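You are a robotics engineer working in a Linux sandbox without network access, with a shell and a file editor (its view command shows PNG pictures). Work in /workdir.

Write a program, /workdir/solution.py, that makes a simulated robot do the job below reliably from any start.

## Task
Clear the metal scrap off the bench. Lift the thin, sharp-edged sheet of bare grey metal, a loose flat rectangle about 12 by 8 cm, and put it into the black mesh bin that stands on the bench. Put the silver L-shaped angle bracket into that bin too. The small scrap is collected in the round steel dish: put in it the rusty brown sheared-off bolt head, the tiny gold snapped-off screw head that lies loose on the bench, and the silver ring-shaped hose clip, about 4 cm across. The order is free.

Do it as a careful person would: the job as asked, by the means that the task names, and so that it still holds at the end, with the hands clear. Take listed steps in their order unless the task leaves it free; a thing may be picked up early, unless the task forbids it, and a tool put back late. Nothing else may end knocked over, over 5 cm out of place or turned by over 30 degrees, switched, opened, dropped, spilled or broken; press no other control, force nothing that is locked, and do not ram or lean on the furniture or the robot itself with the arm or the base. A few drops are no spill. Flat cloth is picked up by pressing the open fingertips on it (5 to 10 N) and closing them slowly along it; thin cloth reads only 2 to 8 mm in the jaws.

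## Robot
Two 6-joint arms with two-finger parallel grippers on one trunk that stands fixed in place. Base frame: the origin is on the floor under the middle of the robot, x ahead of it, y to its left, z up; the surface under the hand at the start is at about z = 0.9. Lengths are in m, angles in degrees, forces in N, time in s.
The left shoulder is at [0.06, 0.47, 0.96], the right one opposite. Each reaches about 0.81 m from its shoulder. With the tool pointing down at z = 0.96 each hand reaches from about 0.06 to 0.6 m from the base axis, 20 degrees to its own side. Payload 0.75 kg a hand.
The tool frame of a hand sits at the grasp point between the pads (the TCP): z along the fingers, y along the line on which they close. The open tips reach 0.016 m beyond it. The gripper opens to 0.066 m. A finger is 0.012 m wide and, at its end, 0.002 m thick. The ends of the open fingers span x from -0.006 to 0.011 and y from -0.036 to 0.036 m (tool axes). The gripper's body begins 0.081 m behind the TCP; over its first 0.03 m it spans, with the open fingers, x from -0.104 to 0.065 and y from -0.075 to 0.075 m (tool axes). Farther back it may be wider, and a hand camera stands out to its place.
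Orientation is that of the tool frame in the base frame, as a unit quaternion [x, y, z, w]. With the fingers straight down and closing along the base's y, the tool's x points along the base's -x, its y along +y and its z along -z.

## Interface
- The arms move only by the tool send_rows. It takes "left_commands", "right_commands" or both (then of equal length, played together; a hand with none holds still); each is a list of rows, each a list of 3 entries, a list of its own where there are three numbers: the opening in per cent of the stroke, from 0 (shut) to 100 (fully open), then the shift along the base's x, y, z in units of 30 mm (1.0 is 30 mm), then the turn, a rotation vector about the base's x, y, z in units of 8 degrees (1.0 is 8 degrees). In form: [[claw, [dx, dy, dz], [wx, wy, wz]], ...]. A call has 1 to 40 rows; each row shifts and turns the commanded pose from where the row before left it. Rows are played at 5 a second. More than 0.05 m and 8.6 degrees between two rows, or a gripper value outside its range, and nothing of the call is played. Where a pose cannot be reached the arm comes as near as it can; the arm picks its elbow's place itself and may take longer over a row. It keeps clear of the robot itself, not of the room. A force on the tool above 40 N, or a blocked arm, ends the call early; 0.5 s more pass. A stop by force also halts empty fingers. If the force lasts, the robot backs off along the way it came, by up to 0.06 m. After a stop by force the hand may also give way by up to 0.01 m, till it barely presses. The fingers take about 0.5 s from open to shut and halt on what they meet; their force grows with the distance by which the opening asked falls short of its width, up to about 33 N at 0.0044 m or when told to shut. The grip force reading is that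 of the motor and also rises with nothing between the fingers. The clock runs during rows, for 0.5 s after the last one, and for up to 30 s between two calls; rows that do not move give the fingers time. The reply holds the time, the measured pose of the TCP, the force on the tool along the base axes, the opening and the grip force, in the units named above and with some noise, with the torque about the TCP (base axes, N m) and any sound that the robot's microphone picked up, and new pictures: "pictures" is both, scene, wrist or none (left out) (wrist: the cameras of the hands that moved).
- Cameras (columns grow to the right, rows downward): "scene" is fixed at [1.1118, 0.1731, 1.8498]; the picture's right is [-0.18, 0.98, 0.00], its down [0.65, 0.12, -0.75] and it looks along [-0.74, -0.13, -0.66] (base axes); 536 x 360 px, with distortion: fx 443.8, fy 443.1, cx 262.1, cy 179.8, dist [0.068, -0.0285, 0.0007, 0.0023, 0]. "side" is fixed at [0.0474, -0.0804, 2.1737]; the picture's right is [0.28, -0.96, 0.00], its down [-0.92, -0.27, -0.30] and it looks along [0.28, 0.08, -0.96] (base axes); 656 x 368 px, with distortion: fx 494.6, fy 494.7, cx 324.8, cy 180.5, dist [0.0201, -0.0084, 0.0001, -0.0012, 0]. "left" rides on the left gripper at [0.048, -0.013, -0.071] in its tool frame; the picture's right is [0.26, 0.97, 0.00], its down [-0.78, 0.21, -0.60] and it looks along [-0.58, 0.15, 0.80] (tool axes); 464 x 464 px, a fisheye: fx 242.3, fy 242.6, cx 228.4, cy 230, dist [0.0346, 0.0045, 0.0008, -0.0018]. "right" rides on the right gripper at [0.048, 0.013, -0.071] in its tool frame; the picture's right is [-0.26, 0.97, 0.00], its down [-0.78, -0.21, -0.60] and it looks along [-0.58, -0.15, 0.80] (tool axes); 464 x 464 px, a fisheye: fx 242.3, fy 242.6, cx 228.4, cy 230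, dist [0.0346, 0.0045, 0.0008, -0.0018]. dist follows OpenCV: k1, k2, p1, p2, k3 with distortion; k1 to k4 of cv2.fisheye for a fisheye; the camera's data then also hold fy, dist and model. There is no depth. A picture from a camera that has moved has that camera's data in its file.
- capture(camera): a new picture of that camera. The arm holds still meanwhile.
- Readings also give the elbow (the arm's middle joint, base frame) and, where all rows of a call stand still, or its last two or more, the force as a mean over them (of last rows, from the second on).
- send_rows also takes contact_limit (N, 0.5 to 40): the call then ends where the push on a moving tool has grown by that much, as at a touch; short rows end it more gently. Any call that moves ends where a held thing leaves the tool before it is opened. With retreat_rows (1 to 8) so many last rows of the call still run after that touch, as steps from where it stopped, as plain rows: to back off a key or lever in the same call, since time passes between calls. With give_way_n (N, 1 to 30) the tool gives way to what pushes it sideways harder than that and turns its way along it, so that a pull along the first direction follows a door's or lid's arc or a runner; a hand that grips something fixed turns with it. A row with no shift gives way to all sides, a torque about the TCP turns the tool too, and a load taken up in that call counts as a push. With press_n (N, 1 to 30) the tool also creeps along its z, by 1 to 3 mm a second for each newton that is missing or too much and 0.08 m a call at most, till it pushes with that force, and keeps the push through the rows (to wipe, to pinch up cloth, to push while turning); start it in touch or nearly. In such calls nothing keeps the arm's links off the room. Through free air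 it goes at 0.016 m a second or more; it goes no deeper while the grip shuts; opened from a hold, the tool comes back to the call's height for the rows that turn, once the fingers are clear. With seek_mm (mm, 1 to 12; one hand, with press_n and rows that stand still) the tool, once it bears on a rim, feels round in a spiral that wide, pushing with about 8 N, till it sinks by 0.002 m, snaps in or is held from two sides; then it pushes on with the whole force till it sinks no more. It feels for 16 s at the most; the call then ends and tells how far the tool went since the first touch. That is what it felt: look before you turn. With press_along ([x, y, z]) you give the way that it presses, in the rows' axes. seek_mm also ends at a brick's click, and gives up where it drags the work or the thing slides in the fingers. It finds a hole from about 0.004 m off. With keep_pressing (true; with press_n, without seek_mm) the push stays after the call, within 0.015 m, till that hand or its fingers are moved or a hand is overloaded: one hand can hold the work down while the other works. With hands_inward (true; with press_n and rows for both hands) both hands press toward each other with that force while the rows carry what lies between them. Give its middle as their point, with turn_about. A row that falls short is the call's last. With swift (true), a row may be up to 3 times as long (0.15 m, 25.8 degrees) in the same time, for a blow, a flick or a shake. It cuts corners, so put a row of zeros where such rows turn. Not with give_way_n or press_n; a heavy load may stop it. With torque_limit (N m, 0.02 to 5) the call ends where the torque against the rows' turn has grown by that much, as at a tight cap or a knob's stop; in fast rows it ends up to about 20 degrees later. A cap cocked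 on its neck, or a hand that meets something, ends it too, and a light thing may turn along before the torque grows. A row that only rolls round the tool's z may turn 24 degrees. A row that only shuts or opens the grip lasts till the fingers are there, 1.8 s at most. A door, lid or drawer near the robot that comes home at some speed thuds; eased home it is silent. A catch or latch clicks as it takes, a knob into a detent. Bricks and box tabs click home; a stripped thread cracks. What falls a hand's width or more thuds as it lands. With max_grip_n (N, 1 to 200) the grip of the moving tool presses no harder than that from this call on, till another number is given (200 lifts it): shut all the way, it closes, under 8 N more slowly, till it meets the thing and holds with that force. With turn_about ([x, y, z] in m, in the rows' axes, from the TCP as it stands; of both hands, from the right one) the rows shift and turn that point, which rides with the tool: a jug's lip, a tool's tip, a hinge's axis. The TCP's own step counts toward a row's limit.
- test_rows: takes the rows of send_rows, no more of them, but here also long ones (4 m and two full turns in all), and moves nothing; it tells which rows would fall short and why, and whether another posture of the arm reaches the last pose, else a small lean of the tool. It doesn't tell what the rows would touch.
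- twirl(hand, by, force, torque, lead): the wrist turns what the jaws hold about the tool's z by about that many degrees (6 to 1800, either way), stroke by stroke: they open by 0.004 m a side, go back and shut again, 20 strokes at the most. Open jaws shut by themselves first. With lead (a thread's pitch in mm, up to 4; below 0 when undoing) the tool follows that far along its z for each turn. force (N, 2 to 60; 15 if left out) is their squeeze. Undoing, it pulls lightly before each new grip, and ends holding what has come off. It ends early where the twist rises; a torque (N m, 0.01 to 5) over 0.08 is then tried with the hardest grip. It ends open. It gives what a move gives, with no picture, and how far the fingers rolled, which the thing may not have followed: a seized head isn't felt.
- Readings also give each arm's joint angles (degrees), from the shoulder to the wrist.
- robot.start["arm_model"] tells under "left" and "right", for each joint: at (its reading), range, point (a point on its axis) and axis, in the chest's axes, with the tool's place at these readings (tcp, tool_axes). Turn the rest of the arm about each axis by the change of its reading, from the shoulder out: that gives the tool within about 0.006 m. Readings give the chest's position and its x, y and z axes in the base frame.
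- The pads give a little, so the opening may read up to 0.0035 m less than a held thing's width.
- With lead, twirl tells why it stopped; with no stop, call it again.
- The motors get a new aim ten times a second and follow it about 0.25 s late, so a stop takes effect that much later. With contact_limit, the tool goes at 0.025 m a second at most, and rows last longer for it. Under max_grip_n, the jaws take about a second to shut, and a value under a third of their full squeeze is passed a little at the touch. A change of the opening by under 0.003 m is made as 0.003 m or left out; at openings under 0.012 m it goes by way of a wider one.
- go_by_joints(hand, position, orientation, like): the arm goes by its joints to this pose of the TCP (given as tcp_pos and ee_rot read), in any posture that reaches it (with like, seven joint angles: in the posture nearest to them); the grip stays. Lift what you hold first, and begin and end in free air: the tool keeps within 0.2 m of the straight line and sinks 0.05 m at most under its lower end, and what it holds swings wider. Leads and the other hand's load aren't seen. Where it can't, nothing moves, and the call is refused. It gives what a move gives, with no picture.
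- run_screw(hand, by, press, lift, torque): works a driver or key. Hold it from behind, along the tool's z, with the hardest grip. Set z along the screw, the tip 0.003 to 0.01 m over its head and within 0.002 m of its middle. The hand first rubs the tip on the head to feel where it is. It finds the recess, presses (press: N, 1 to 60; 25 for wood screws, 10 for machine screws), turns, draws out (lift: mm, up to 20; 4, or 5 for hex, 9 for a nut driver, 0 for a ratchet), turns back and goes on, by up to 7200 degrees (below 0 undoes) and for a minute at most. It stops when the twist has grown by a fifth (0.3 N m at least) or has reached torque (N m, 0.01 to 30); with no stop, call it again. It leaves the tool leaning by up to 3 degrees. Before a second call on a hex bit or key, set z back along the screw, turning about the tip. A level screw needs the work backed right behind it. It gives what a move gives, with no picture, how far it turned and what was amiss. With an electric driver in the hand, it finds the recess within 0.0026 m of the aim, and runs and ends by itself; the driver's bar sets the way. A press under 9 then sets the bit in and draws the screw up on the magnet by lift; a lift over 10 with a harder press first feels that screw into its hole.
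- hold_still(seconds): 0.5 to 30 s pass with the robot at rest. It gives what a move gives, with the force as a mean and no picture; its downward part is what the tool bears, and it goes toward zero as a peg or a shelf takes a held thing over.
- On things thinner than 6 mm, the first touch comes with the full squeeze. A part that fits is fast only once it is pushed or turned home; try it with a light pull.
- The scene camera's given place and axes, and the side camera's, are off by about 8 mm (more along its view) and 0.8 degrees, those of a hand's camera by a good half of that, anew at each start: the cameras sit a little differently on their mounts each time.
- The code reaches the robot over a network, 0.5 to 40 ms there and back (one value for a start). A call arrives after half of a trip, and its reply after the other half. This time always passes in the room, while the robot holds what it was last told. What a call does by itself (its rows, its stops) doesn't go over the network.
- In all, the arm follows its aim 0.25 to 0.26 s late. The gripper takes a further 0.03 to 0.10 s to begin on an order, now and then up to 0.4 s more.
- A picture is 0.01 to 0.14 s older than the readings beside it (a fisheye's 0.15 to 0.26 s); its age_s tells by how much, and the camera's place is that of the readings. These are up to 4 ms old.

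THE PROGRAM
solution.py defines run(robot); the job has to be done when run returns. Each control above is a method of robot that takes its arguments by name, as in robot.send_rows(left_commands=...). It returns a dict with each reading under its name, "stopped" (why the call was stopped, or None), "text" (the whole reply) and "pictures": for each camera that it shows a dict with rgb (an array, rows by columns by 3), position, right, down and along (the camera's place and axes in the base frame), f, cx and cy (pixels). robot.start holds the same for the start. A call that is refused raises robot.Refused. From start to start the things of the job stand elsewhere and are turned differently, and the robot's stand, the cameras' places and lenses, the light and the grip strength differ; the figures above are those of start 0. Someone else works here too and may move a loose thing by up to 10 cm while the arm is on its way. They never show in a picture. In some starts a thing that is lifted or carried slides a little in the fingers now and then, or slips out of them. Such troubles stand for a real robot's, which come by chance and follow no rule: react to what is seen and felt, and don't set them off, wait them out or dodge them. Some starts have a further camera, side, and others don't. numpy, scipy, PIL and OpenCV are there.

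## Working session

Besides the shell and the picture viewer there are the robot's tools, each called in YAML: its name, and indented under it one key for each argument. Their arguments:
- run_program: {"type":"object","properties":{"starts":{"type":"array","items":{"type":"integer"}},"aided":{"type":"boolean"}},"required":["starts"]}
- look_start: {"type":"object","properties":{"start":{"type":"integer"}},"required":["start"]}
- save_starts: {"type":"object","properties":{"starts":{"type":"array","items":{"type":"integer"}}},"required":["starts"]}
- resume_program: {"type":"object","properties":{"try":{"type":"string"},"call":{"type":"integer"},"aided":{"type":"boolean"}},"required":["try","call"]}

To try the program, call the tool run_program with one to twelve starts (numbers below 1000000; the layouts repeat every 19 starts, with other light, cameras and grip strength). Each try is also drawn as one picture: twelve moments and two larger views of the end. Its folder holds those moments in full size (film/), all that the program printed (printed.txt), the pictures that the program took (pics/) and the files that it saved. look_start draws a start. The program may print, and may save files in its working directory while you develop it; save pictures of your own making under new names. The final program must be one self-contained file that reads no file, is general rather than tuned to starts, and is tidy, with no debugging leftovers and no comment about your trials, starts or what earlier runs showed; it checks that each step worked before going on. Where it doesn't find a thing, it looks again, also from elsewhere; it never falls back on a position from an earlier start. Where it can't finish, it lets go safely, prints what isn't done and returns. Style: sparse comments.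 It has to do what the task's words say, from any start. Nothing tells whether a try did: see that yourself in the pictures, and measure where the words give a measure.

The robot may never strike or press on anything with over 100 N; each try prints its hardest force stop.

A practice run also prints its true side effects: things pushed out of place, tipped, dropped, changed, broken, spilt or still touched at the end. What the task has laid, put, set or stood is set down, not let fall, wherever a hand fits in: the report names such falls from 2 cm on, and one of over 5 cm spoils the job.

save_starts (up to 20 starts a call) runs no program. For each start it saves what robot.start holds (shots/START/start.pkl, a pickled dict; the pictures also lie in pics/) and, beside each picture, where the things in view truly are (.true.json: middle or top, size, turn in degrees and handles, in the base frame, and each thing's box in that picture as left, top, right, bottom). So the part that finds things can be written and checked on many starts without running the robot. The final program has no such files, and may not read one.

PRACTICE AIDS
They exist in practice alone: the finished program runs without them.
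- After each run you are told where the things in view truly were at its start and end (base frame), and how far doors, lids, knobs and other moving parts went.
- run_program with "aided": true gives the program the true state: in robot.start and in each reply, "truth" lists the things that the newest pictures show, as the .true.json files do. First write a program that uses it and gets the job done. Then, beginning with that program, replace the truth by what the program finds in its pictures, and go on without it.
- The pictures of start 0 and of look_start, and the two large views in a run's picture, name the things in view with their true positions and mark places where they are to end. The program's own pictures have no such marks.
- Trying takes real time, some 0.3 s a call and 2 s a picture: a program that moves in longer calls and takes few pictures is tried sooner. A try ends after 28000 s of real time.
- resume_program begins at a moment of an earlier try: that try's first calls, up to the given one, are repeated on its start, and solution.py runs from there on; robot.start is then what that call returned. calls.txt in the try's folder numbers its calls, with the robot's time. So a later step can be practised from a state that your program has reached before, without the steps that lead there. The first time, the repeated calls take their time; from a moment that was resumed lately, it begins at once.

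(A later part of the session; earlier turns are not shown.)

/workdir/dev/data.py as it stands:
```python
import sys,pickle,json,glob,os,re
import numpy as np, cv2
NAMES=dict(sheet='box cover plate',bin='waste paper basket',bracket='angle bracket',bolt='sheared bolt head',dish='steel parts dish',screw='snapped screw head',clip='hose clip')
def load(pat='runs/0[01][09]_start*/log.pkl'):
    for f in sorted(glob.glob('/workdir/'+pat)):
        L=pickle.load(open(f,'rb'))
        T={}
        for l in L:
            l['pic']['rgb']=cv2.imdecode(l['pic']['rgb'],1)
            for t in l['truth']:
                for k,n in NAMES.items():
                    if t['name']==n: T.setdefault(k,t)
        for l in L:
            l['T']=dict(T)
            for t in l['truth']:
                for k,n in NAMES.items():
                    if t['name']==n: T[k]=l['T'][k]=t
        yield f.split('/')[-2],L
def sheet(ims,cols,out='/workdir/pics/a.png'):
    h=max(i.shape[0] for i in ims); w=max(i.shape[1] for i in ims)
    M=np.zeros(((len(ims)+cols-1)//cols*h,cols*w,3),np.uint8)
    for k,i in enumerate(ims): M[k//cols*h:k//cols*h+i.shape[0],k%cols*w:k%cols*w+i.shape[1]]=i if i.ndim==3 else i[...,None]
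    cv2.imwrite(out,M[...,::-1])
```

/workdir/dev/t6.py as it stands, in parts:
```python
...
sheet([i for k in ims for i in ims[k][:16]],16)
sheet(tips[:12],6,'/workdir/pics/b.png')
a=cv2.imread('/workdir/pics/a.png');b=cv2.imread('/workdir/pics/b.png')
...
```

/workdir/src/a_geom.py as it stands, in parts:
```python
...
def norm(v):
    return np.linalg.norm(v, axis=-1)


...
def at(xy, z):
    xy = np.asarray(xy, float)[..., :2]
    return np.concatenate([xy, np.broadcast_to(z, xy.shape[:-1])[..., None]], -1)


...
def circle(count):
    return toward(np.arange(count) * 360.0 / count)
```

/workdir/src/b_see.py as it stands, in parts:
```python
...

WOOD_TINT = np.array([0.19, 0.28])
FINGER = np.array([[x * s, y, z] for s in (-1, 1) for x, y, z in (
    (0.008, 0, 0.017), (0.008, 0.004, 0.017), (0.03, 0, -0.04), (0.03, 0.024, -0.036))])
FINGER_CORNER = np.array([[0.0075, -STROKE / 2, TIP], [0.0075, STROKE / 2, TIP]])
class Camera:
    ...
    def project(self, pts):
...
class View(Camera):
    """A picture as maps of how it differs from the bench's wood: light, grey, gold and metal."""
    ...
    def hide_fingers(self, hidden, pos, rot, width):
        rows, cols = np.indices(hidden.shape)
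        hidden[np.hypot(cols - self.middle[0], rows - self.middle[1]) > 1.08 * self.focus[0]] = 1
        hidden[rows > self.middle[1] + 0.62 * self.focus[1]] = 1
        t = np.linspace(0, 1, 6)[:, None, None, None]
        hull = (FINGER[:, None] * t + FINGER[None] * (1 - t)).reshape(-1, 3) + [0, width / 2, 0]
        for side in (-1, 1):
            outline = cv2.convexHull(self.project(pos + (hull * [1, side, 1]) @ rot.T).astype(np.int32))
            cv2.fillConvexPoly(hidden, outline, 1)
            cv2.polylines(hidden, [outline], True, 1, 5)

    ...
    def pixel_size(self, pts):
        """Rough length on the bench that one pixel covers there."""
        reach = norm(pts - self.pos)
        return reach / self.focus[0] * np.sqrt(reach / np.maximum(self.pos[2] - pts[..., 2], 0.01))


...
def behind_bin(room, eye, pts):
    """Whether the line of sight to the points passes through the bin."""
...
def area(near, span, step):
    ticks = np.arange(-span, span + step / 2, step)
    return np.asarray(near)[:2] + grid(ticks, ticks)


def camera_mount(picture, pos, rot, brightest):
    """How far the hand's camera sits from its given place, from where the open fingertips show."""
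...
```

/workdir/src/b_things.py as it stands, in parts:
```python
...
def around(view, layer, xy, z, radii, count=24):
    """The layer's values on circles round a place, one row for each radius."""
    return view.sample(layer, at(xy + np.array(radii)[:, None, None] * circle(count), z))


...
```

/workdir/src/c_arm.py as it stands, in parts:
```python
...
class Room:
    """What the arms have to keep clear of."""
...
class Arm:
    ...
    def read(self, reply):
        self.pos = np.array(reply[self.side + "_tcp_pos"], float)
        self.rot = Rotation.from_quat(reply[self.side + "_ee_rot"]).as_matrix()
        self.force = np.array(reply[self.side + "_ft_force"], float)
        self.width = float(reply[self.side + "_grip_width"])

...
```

View /workdir/pics/a.png

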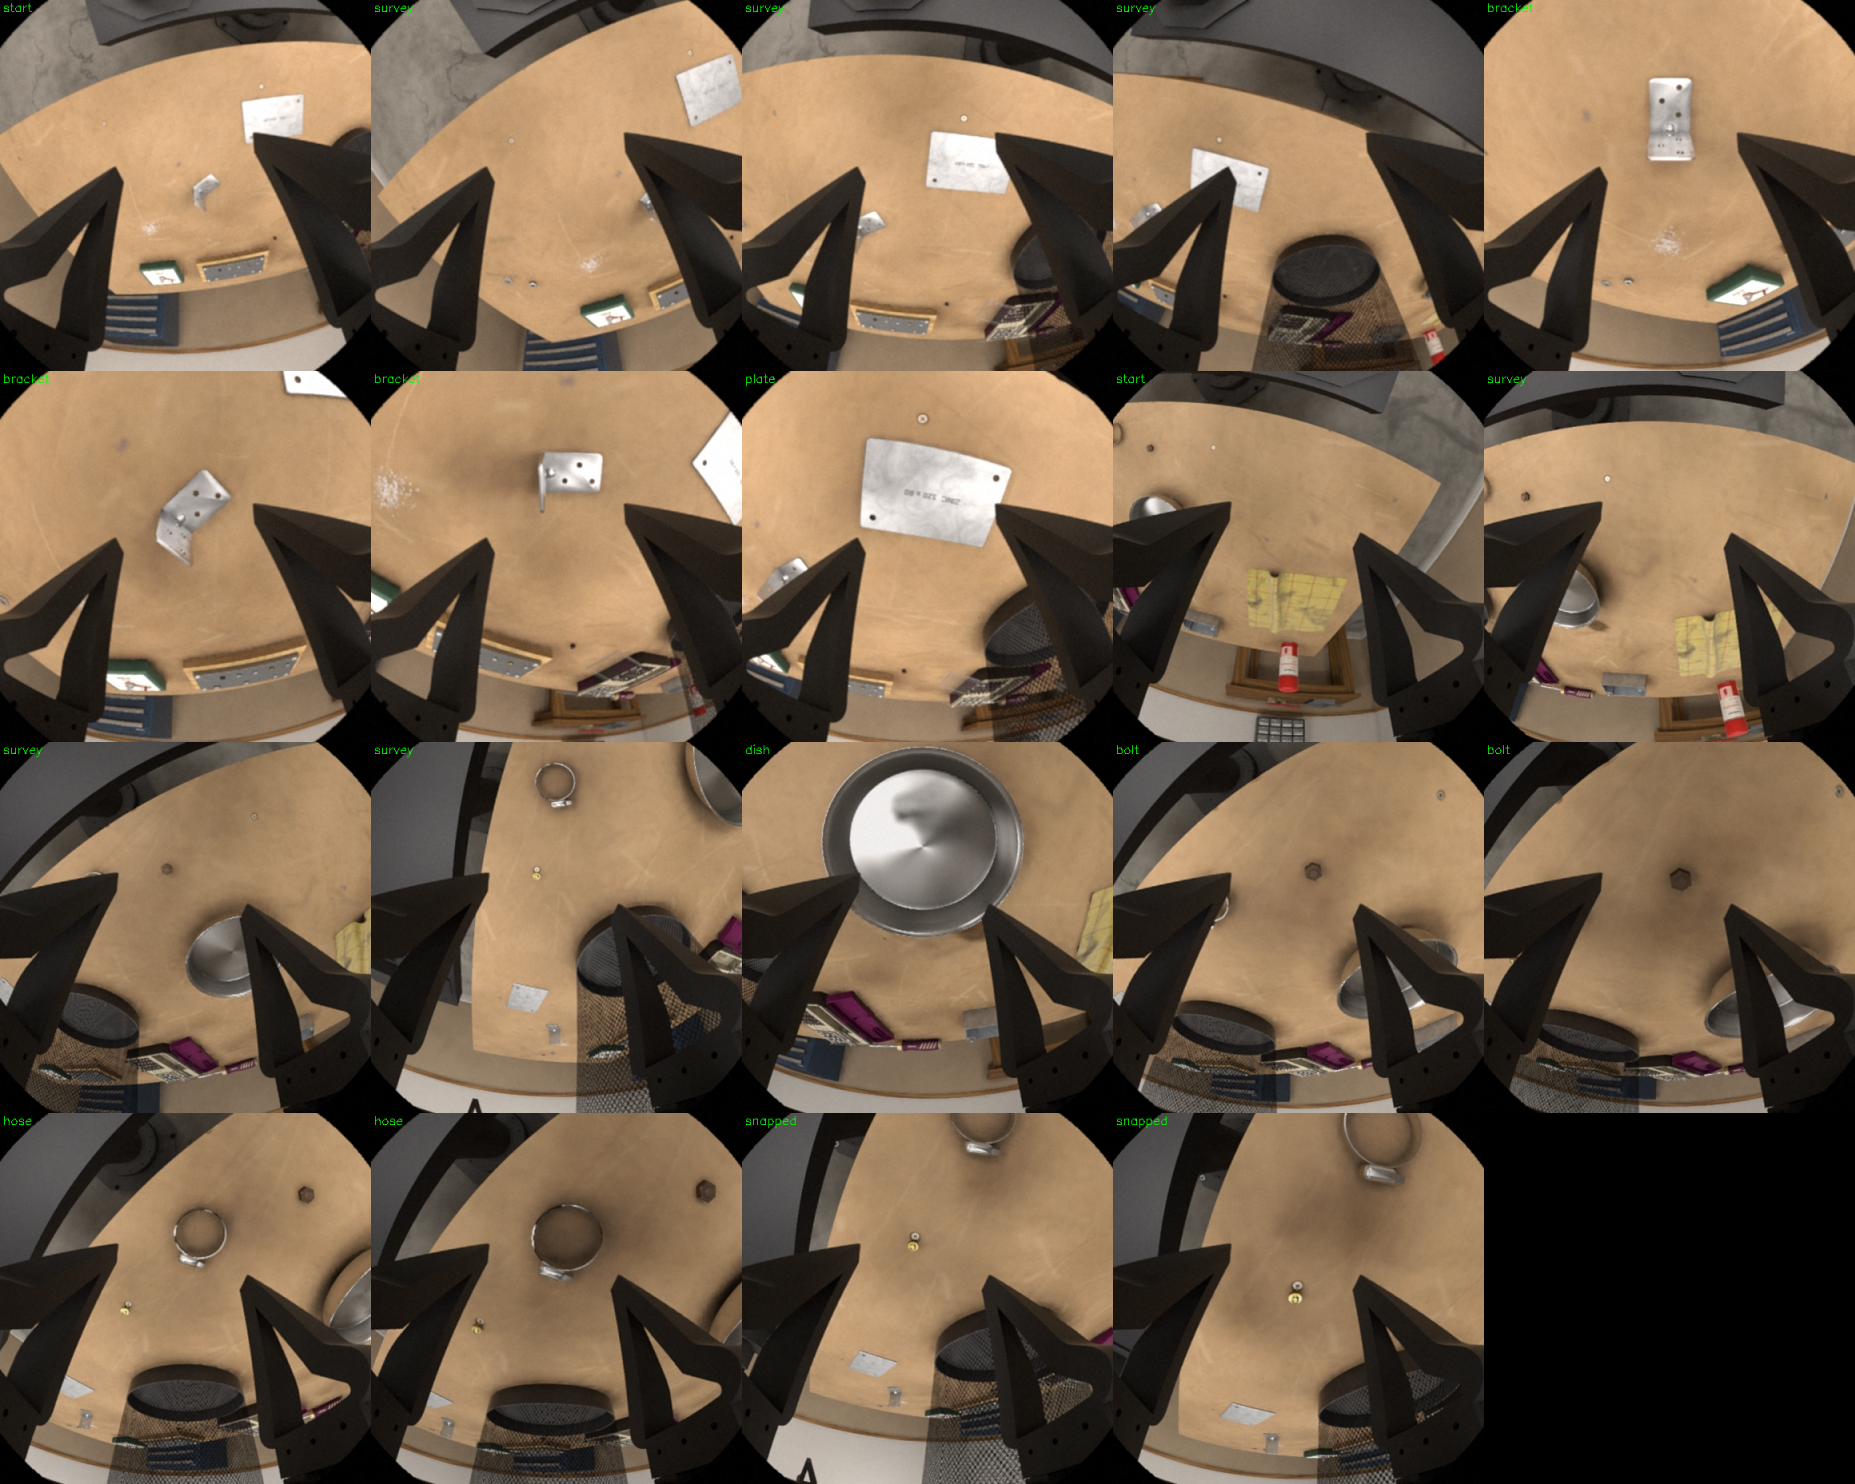

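```bash
cd /workdir/dev && cat > lib.py <<'E'
from data import *
import time,warnings
exec(''.join(open('/workdir/src/'+f).read() for f in('a_geom.py','b_see.py','b_things.py','c_arm.py')))
np.set_printoptions(suppress=True,linewidth=200,precision=3)
def mounts(L):
    out={}
    for side in('left','right'):
        P=[l for l in L if l['side']==side]
        b=np.max([l['pic']['rgb'].astype(np.float32).mean(-1) for l in P[:4]],0)
        out[side]=camera_mount(P[0]['pic'],P[0]['p'],P[0]['R'],b)
    return out
def views(L):
    m=mounts(L)
    for l in L:
        room=Room(); T=l['T']
        room.bin=np.array(T['bin']['centre'][:2]); room.dish=np.array(T['dish']['centre'][:2]); room.edge=T['sheet']['centre'][0]-0.13
        yield l,View(l['pic'],room,(l['p'],l['R'],l['w']),m[l['side']] if m[l['side']] is not None else np.zeros(3))
E
cat > t10.py <<'E'
from lib import *
ims=[]
for name,L in load():
    m=mounts(L)
    print(name,{k:None if v is None else (v*1000).round(1) for k,v in m.items()})
    for l,v in views(L):
        if l['tag'] in('plate','bolt') and len(ims)<12 and not (l['tag']=='bolt' and ims and len(ims)%2==0):
            im=l['pic']['rgb'].copy()
            cs,_=cv2.findContours((v.clear>0).astype(np.uint8),cv2.RETR_LIST,cv2.CHAIN_APPROX_NONE); cv2.drawContours(im,cs,-1,(0,255,0),1)
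            for u in v.project(l['p']+FINGER_CORNER@l['R'].T): cv2.circle(im,tuple(np.round(u).astype(int).tolist()),2,(255,0,0),-1)
            ims.append(im)
sheet(ims,4)
E
python t10.py
```

```text
009_start0 {'left': array([ 2.6, -0.4, -1.9]), 'right': array([ 0.3, -2.3,  3.8])}
009_start13 {'left': array([-3.7,  5.1,  7.7]), 'right': array([-1.7,  0.9,  2.2])}
009_start3 {'left': array([-1.8,  6. ,  6.7]), 'right': array([-6.5, -6.2,  1.6])}
009_start8 {'left': array([ 1.7,  0.6, -4. ]), 'right': array([ 1.2, -2.2,  0.9])}
010_start20 {'left': array([ 0.3, -3.7, -7. ]), 'right': array([-1.4,  0.2, -2.9])}
010_start21 {'left': array([-2.7,  0.4,  1.4]), 'right': array([-4.1, -1.4,  9.2])}
010_start23 {'left': array([1.4, 1.9, 2.6]), 'right': array([ 3.4, -6. ,  4.5])}
010_start24 {'left': array([-3.9, -2.3,  1.4]), 'right': array([-3.1,  0.8,  6.5])}
010_start25 {'left': array([ 0.3,  1.2, -7.6]), 'right': array([ 2.1, -5.7, -4. ])}
010_start26 {'left': array([ 3.4,  3.6, -2. ]), 'right': array([-9.6,  0.1, 11.6])}
010_start28 {'left': array([ 1.7, -1.5, -4.7]), 'right': array([-0.6, -3. ,  1.7])}
010_start29 {'left': array([-3.7, -0.1,  5.3]), 'right': array([-0.6,  3.4, -3.7])}
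010_start30 {'left': array([ 1.9, -2.8, -2.2]), 'right': array([ 0.2, -0.2,  1.6])}
010_start31 {'left': array([ 4.2,  3.4, -6.1]), 'right': array([-1.3,  1.8, -0.6])}
010_start33 {'left': array([-9.1,  4.1, 10.4]), 'right': array([ 5.7,  4. , -4. ])}
010_start35 {'left': array([-5.5,  1.7,  3.5]), 'right': array([-3.1, -1.3,  3.1])}
```

View /workdir/pics/a.png

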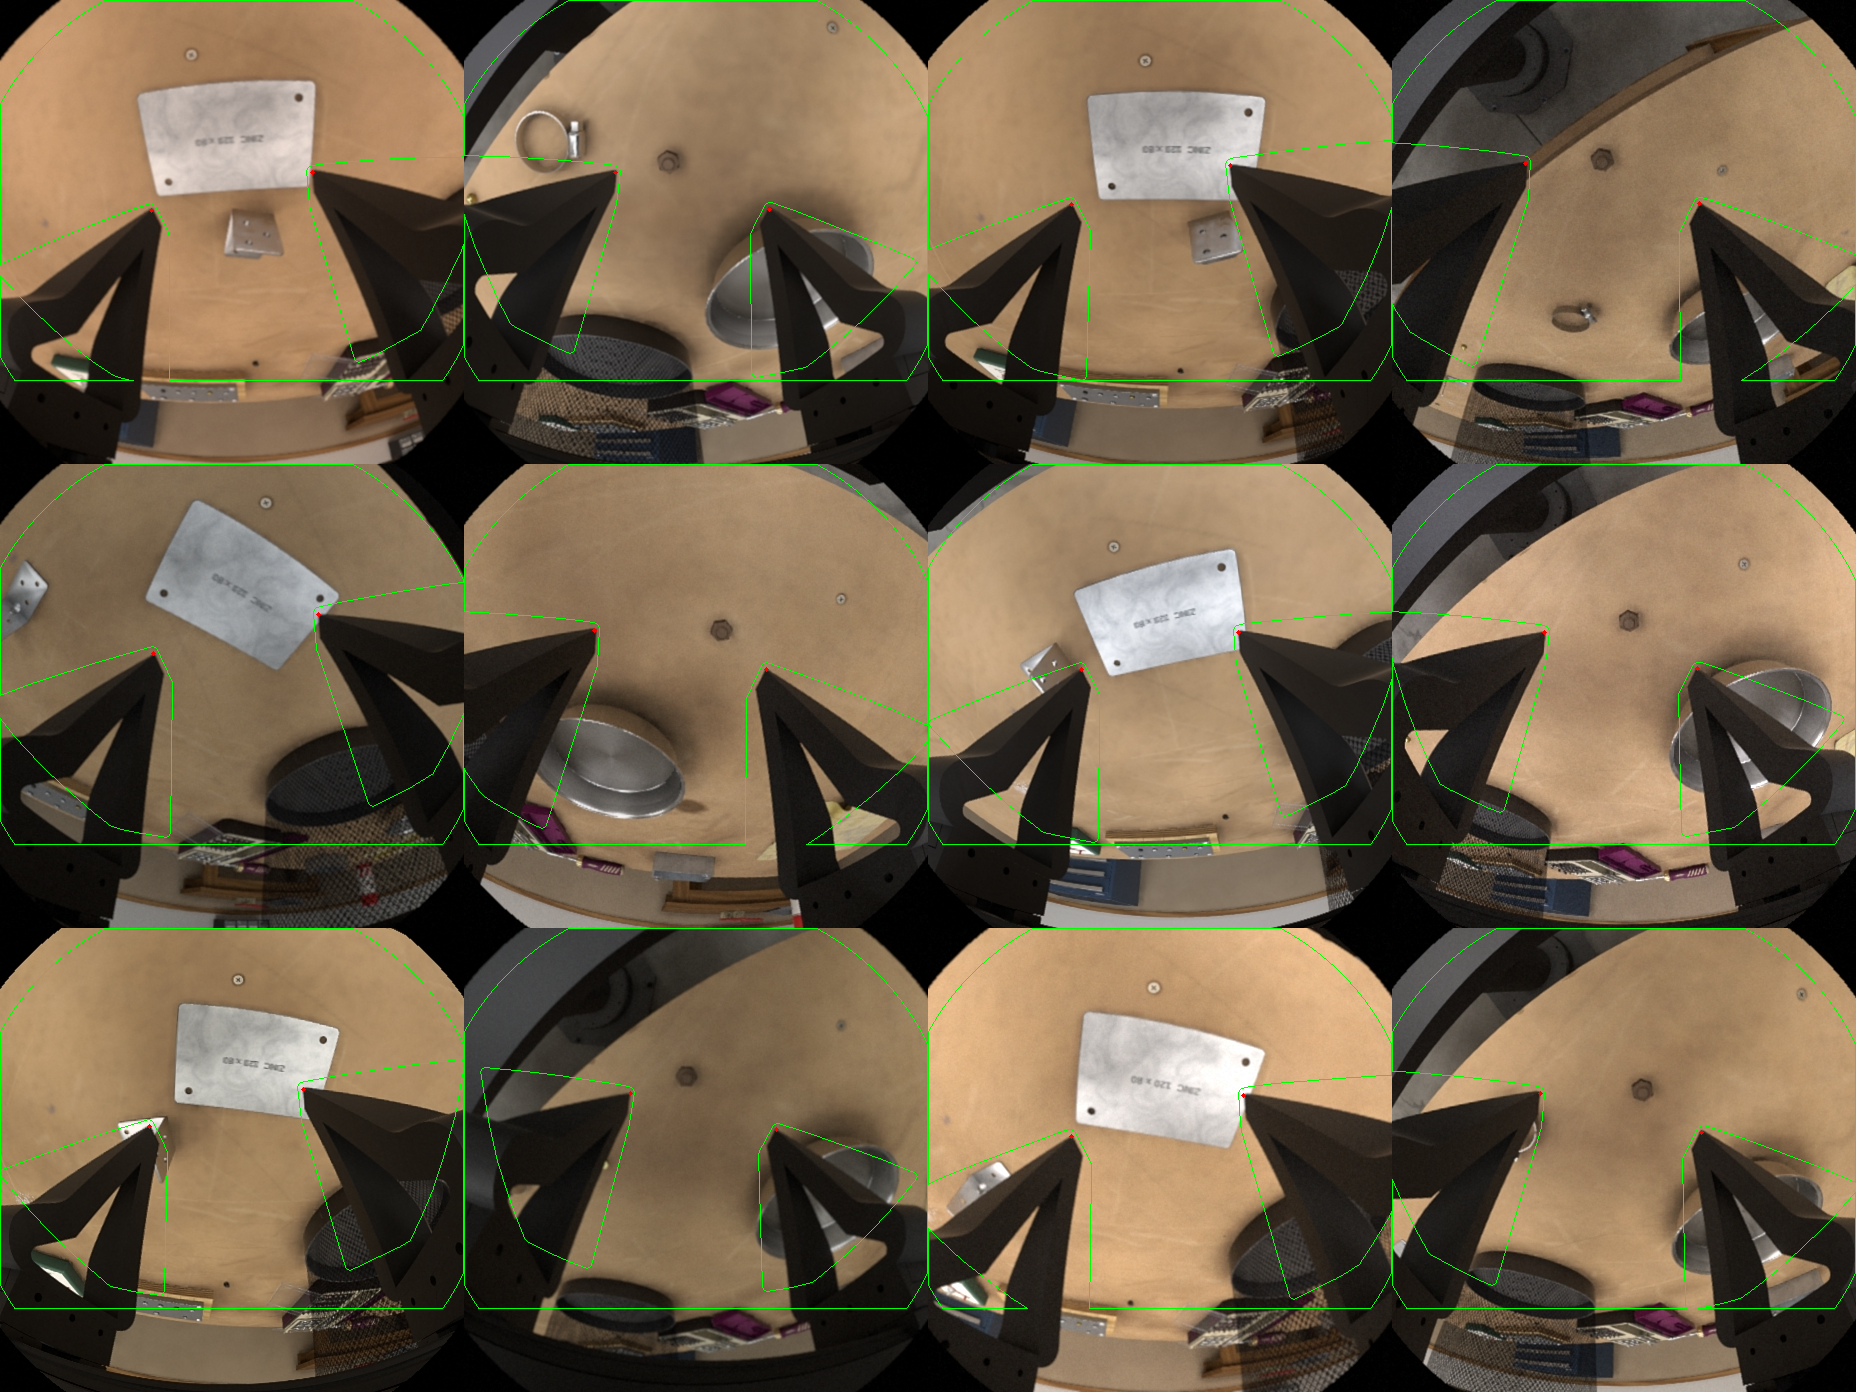

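```bash
cd /workdir && python - <<'E'
import re
s=open('src/b_see.py').read()
s=s.replace("""    (0.008, 0, 0.017), (0.008, 0.004, 0.017), (0.03, 0, -0.04), (0.03, 0.024, -0.036))])""","""    (0.008, 0, 0.017), (0.008, 0.004, 0.017), (0.026, 0, -0.04), (0.022, 0.026, -0.03),
    (0.02, 0, -0.075), (0.02, 0.04, -0.075))])""")
open('src/b_see.py','w').write(s)
E
cd dev && cat > t10.py <<'E'
from lib import *
ims=[]
for name,L in load():
    k=0
    for l,v in views(L):
        if l['tag'] in('plate','bolt') and k<2 and len(ims)<10 and name[-2:] in('26','33','25','t3','21'):
            k+=1
            im=l['pic']['rgb'].copy()
            cs,_=cv2.findContours((v.clear>0).astype(np.uint8),cv2.RETR_LIST,cv2.CHAIN_APPROX_NONE); cv2.drawContours(im,cs,-1,(0,255,0),1)
            ims.append(cv2.resize(im,None,fx=0.7,fy=0.7,interpolation=cv2.INTER_AREA))
sheet(ims,5)
E
python t10.py
cat > t11.py <<'E'
from lib import *
import collections
F=dict(screw=find_screw,bolt=find_bolt,clip=find_clip)
st=collections.defaultdict(list); bad=[]
for name,L in load():
    for i,(l,v) in enumerate(views(L)):
        for k,f in F.items():
            c=np.array(l['T'][k]['centre']); t0=time.time()
            r=f(v,l['p'],0.25); dt=time.time()-t0
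            vis=np.isfinite(around(v,v.light,c[:2],c[2],(0.001,0.012 if k!='clip' else 0.025))).mean()>0.9 and not behind_bin(v.room,v.pos,c)
            d=norm(c-v.pos); px=v.pixel_size(c)
            hit=[s for s in r if norm(s.xy-c[:2])<0.02+0.12*d]
            fp=[s for s in r if s not in hit]
            if vis and px<0.002 and norm(c[:2]-l['p'][:2])<0.22: 
                st[k].append((px,len(hit),dt))
                if not hit: bad.append((name,i,k,'miss',round(px*1e3,2),v.project(c),l))
            for s in fp: bad.append((name,i,k,'fp',(round(s.quality,2),getattr(s,'info',None)),v.project(at(s.xy,0.905)),l))
for k,a in st.items():
    a=np.array(a); print(k,len(a),[(lo,int(((a[:,0]>=lo/1e3)&(a[:,0]<hi/1e3)).sum()),round((a[(a[:,0]>=lo/1e3)&(a[:,0]<hi/1e3),1]>0).mean(),2)) for lo,hi in((0,0.8),(0.8,1.3),(1.3,2))],a[:,2].mean())
print(collections.Counter((b[2],b[3]) for b in bad))
ims=[]
for b in bad[:120]:
    im=cv2.resize(cv2.getRectSubPix(b[6]['pic']['rgb'],(60,60),tuple(map(float,b[5]))),None,fx=2.5,fy=2.5,interpolation=cv2.INTER_CUBIC)
    cv2.putText(im,f'{b[0][9:]}/{b[1]} {b[2]} {b[3]}',(2,12),0,0.42,(0,255,0),1); cv2.putText(im,str(b[4] if b[3]=='miss' else b[4][0]),(2,145),0,0.42,(0,255,0),1); ims.append(im)
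sheet(ims,12,'/workdir/pics/b.png')
E
python t11.py
```

```text
bolt 77 [(0, 41, np.float64(1.0)), (0.8, 28, np.float64(0.82)), (1.3, 8, np.float64(1.0))] 0.4142559472616617
clip 68 [(0, 41, np.float64(0.9)), (0.8, 20, np.float64(0.65)), (1.3, 7, np.float64(0.14))] 0.18549680008607752
screw 66 [(0, 27, np.float64(1.0)), (0.8, 36, np.float64(0.94)), (1.3, 3, np.float64(0.33))] 0.12288703701712868
Counter({('bolt', 'fp'): 165, ('clip', 'miss'): 17, ('bolt', 'miss'): 5, ('screw', 'miss'): 4})
```

View /workdir/pics/a.png

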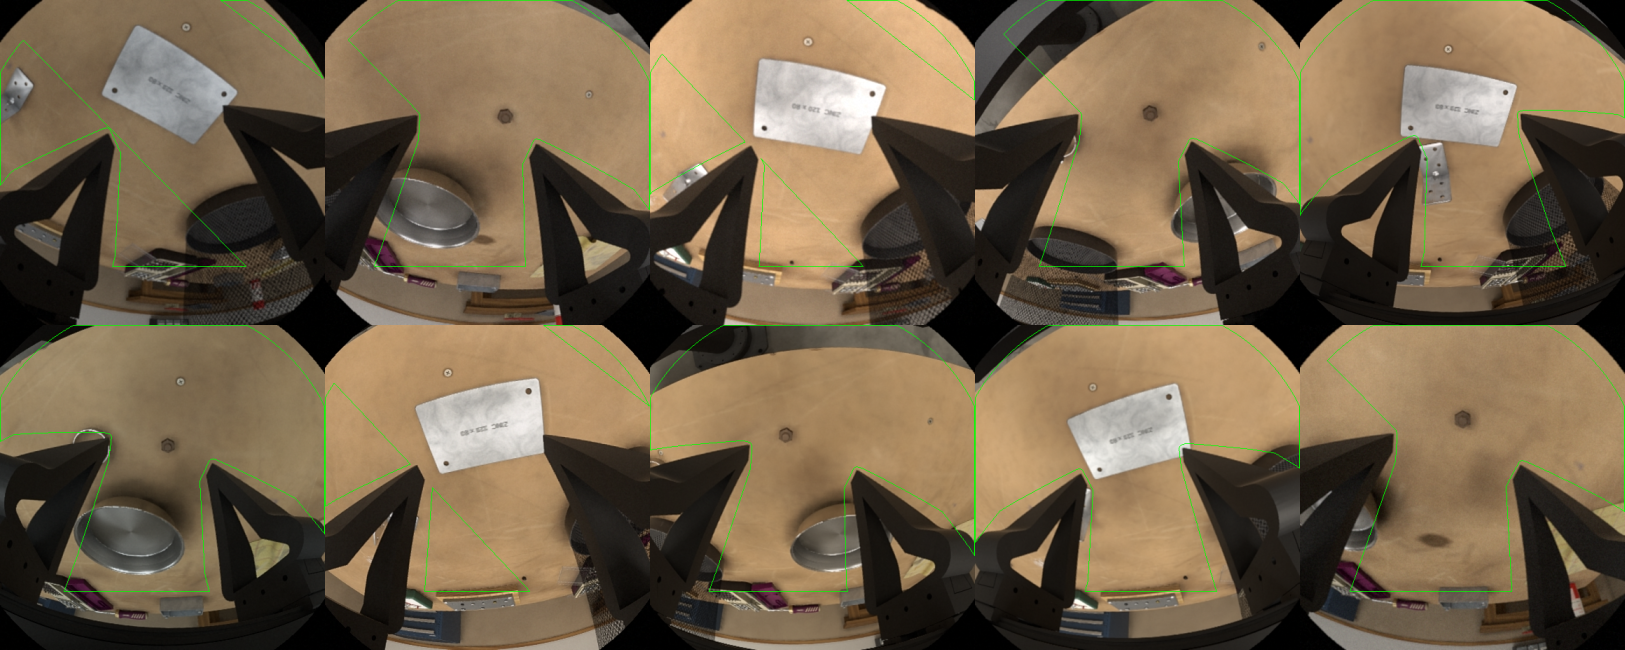

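View /workdir/pics/b.png

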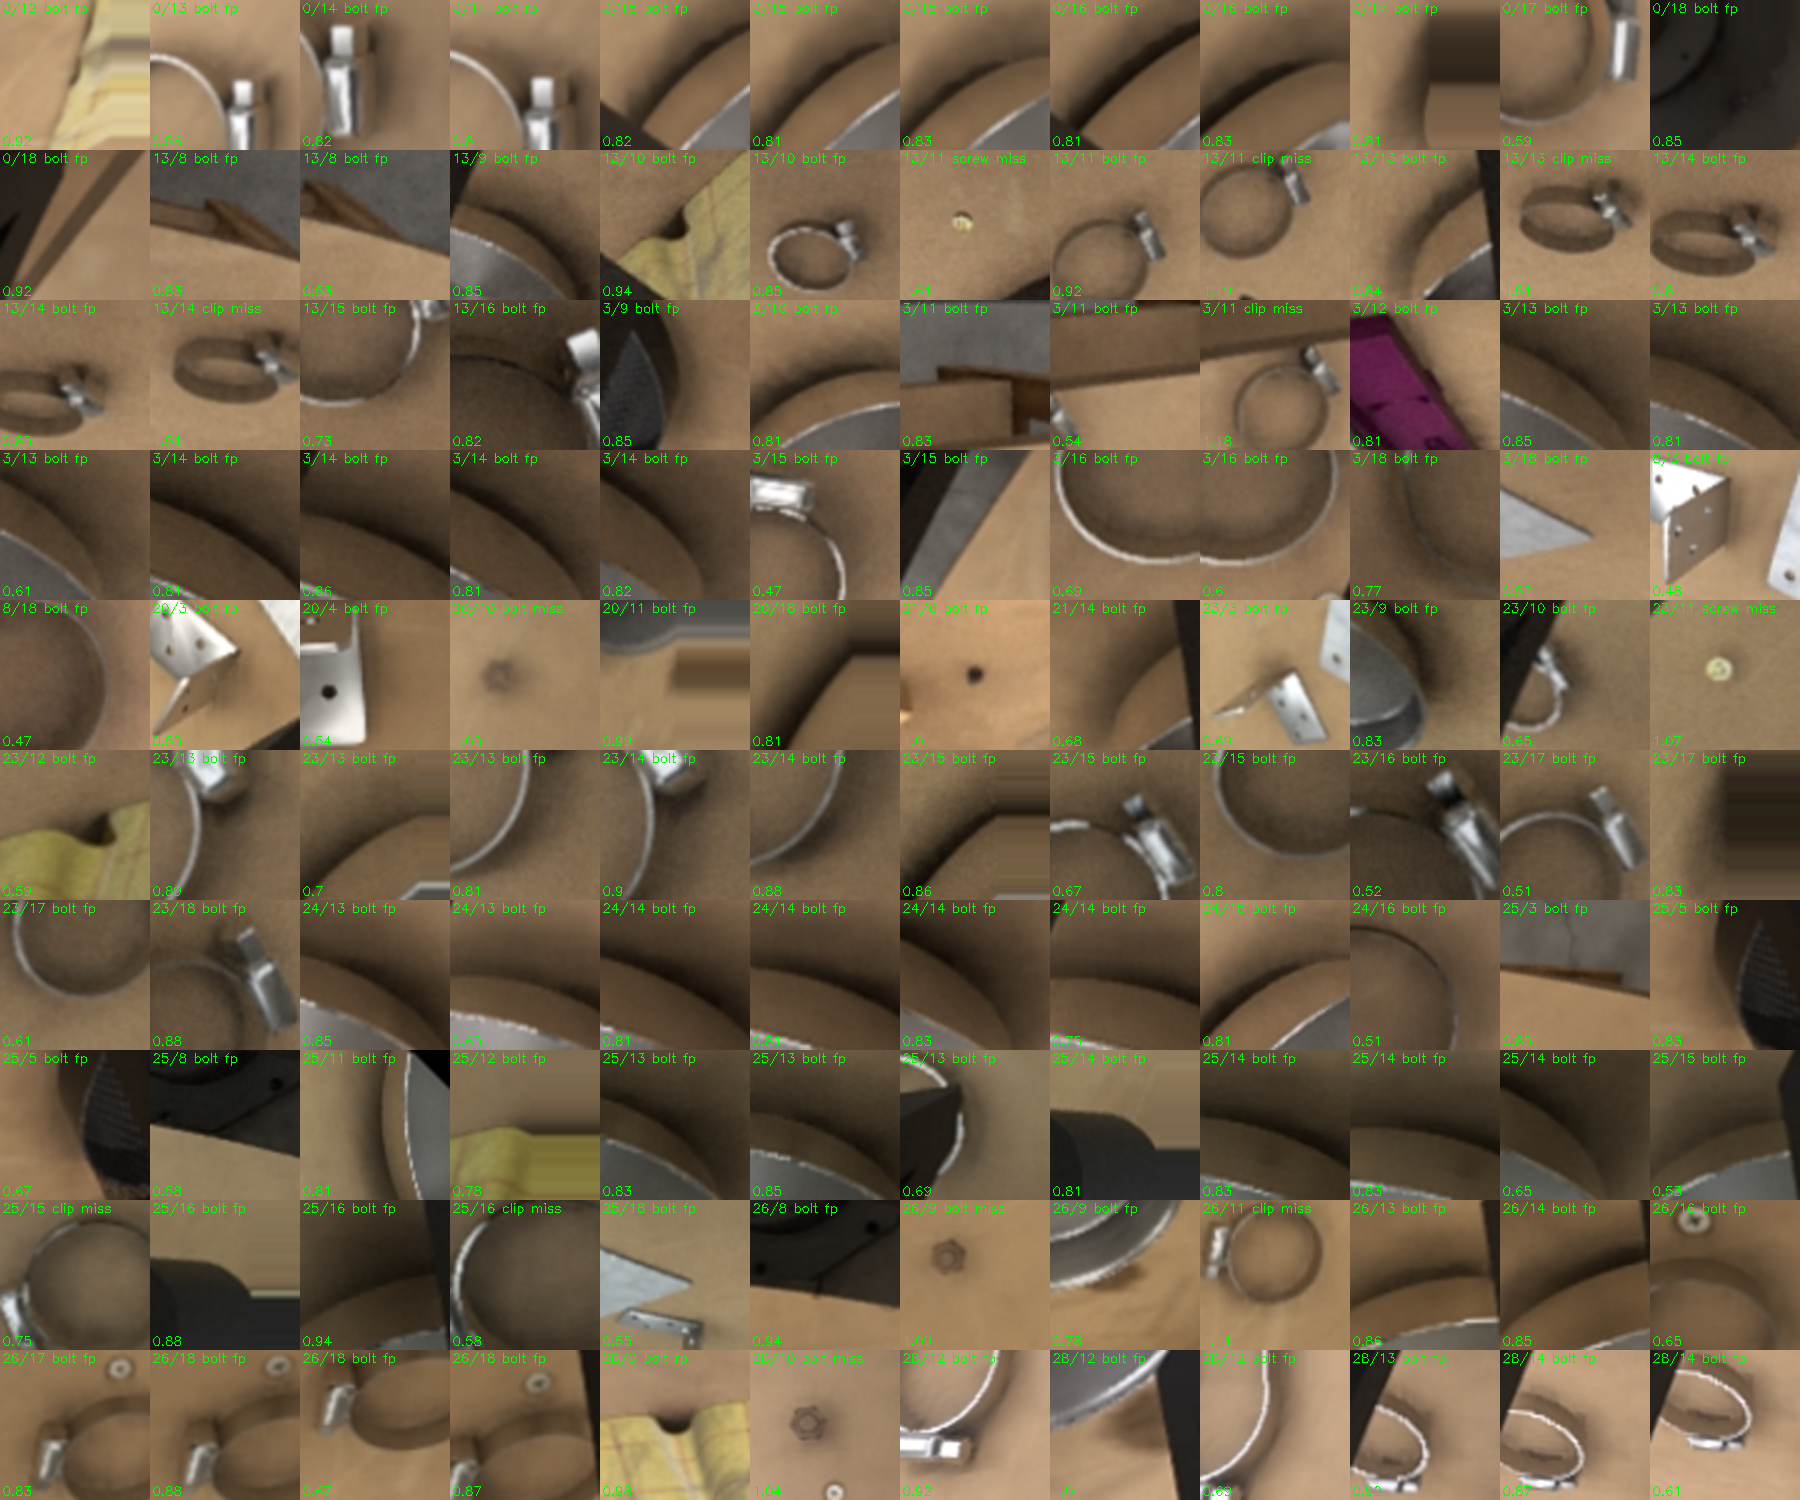

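```bash
cd /workdir && python - <<'E'
s=open('src/b_see.py').read()
s=s.replace("""            outline = cv2.convexHull(self.project(pos + (hull * [1, side, 1]) @ rot.T).astype(np.int32))
""","""            uv = self.project(pos + (hull * [1, side, 1]) @ rot.T)
            outline = cv2.convexHull(uv[uv[:, 0] > OUT_OF_VIEW].astype(np.int32))
""")
s=s.replace("-1000.0","OUT_OF_VIEW").replace("WOOD_TINT = np.array([0.19, 0.28])\n","WOOD_TINT = np.array([0.19, 0.28])\nOUT_OF_VIEW = -1000.0\n")
open('src/b_see.py','w').write(s)
s=open('src/b_things.py').read()
s=s.replace("-1000.0","OUT_OF_VIEW")
open('src/b_things.py','w').write(s)
E
cd dev; python t10.py; cat > v2.py <<'E'
from lib import *
ims=[]
for name,L in load():
    for i,(l,v) in enumerate(views(L)):
        if l['tag']=='hose' or (l['tag']=='survey' and l['side']=='left' and v.pixel_size(np.array(l['T']['clip']['centre']))<0.0012):
            c=np.array(l['T']['clip']['centre'])
            P=area(c,0.045,0.0006); n=int(round(len(P)**.5)); uv=v.project(at(P,0.912)).reshape(n,n,2).astype(np.float32)
            im=cv2.remap(l['pic']['rgb'],uv,None,cv2.INTER_CUBIC)
            cv2.putText(im,f'{name[9:]}/{i}',(2,12),0,0.42,(0,255,0),1); ims.append(im)
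sheet(ims,12,'/workdir/pics/b.png')
E
python v2.py
```

```text
(no output)
```

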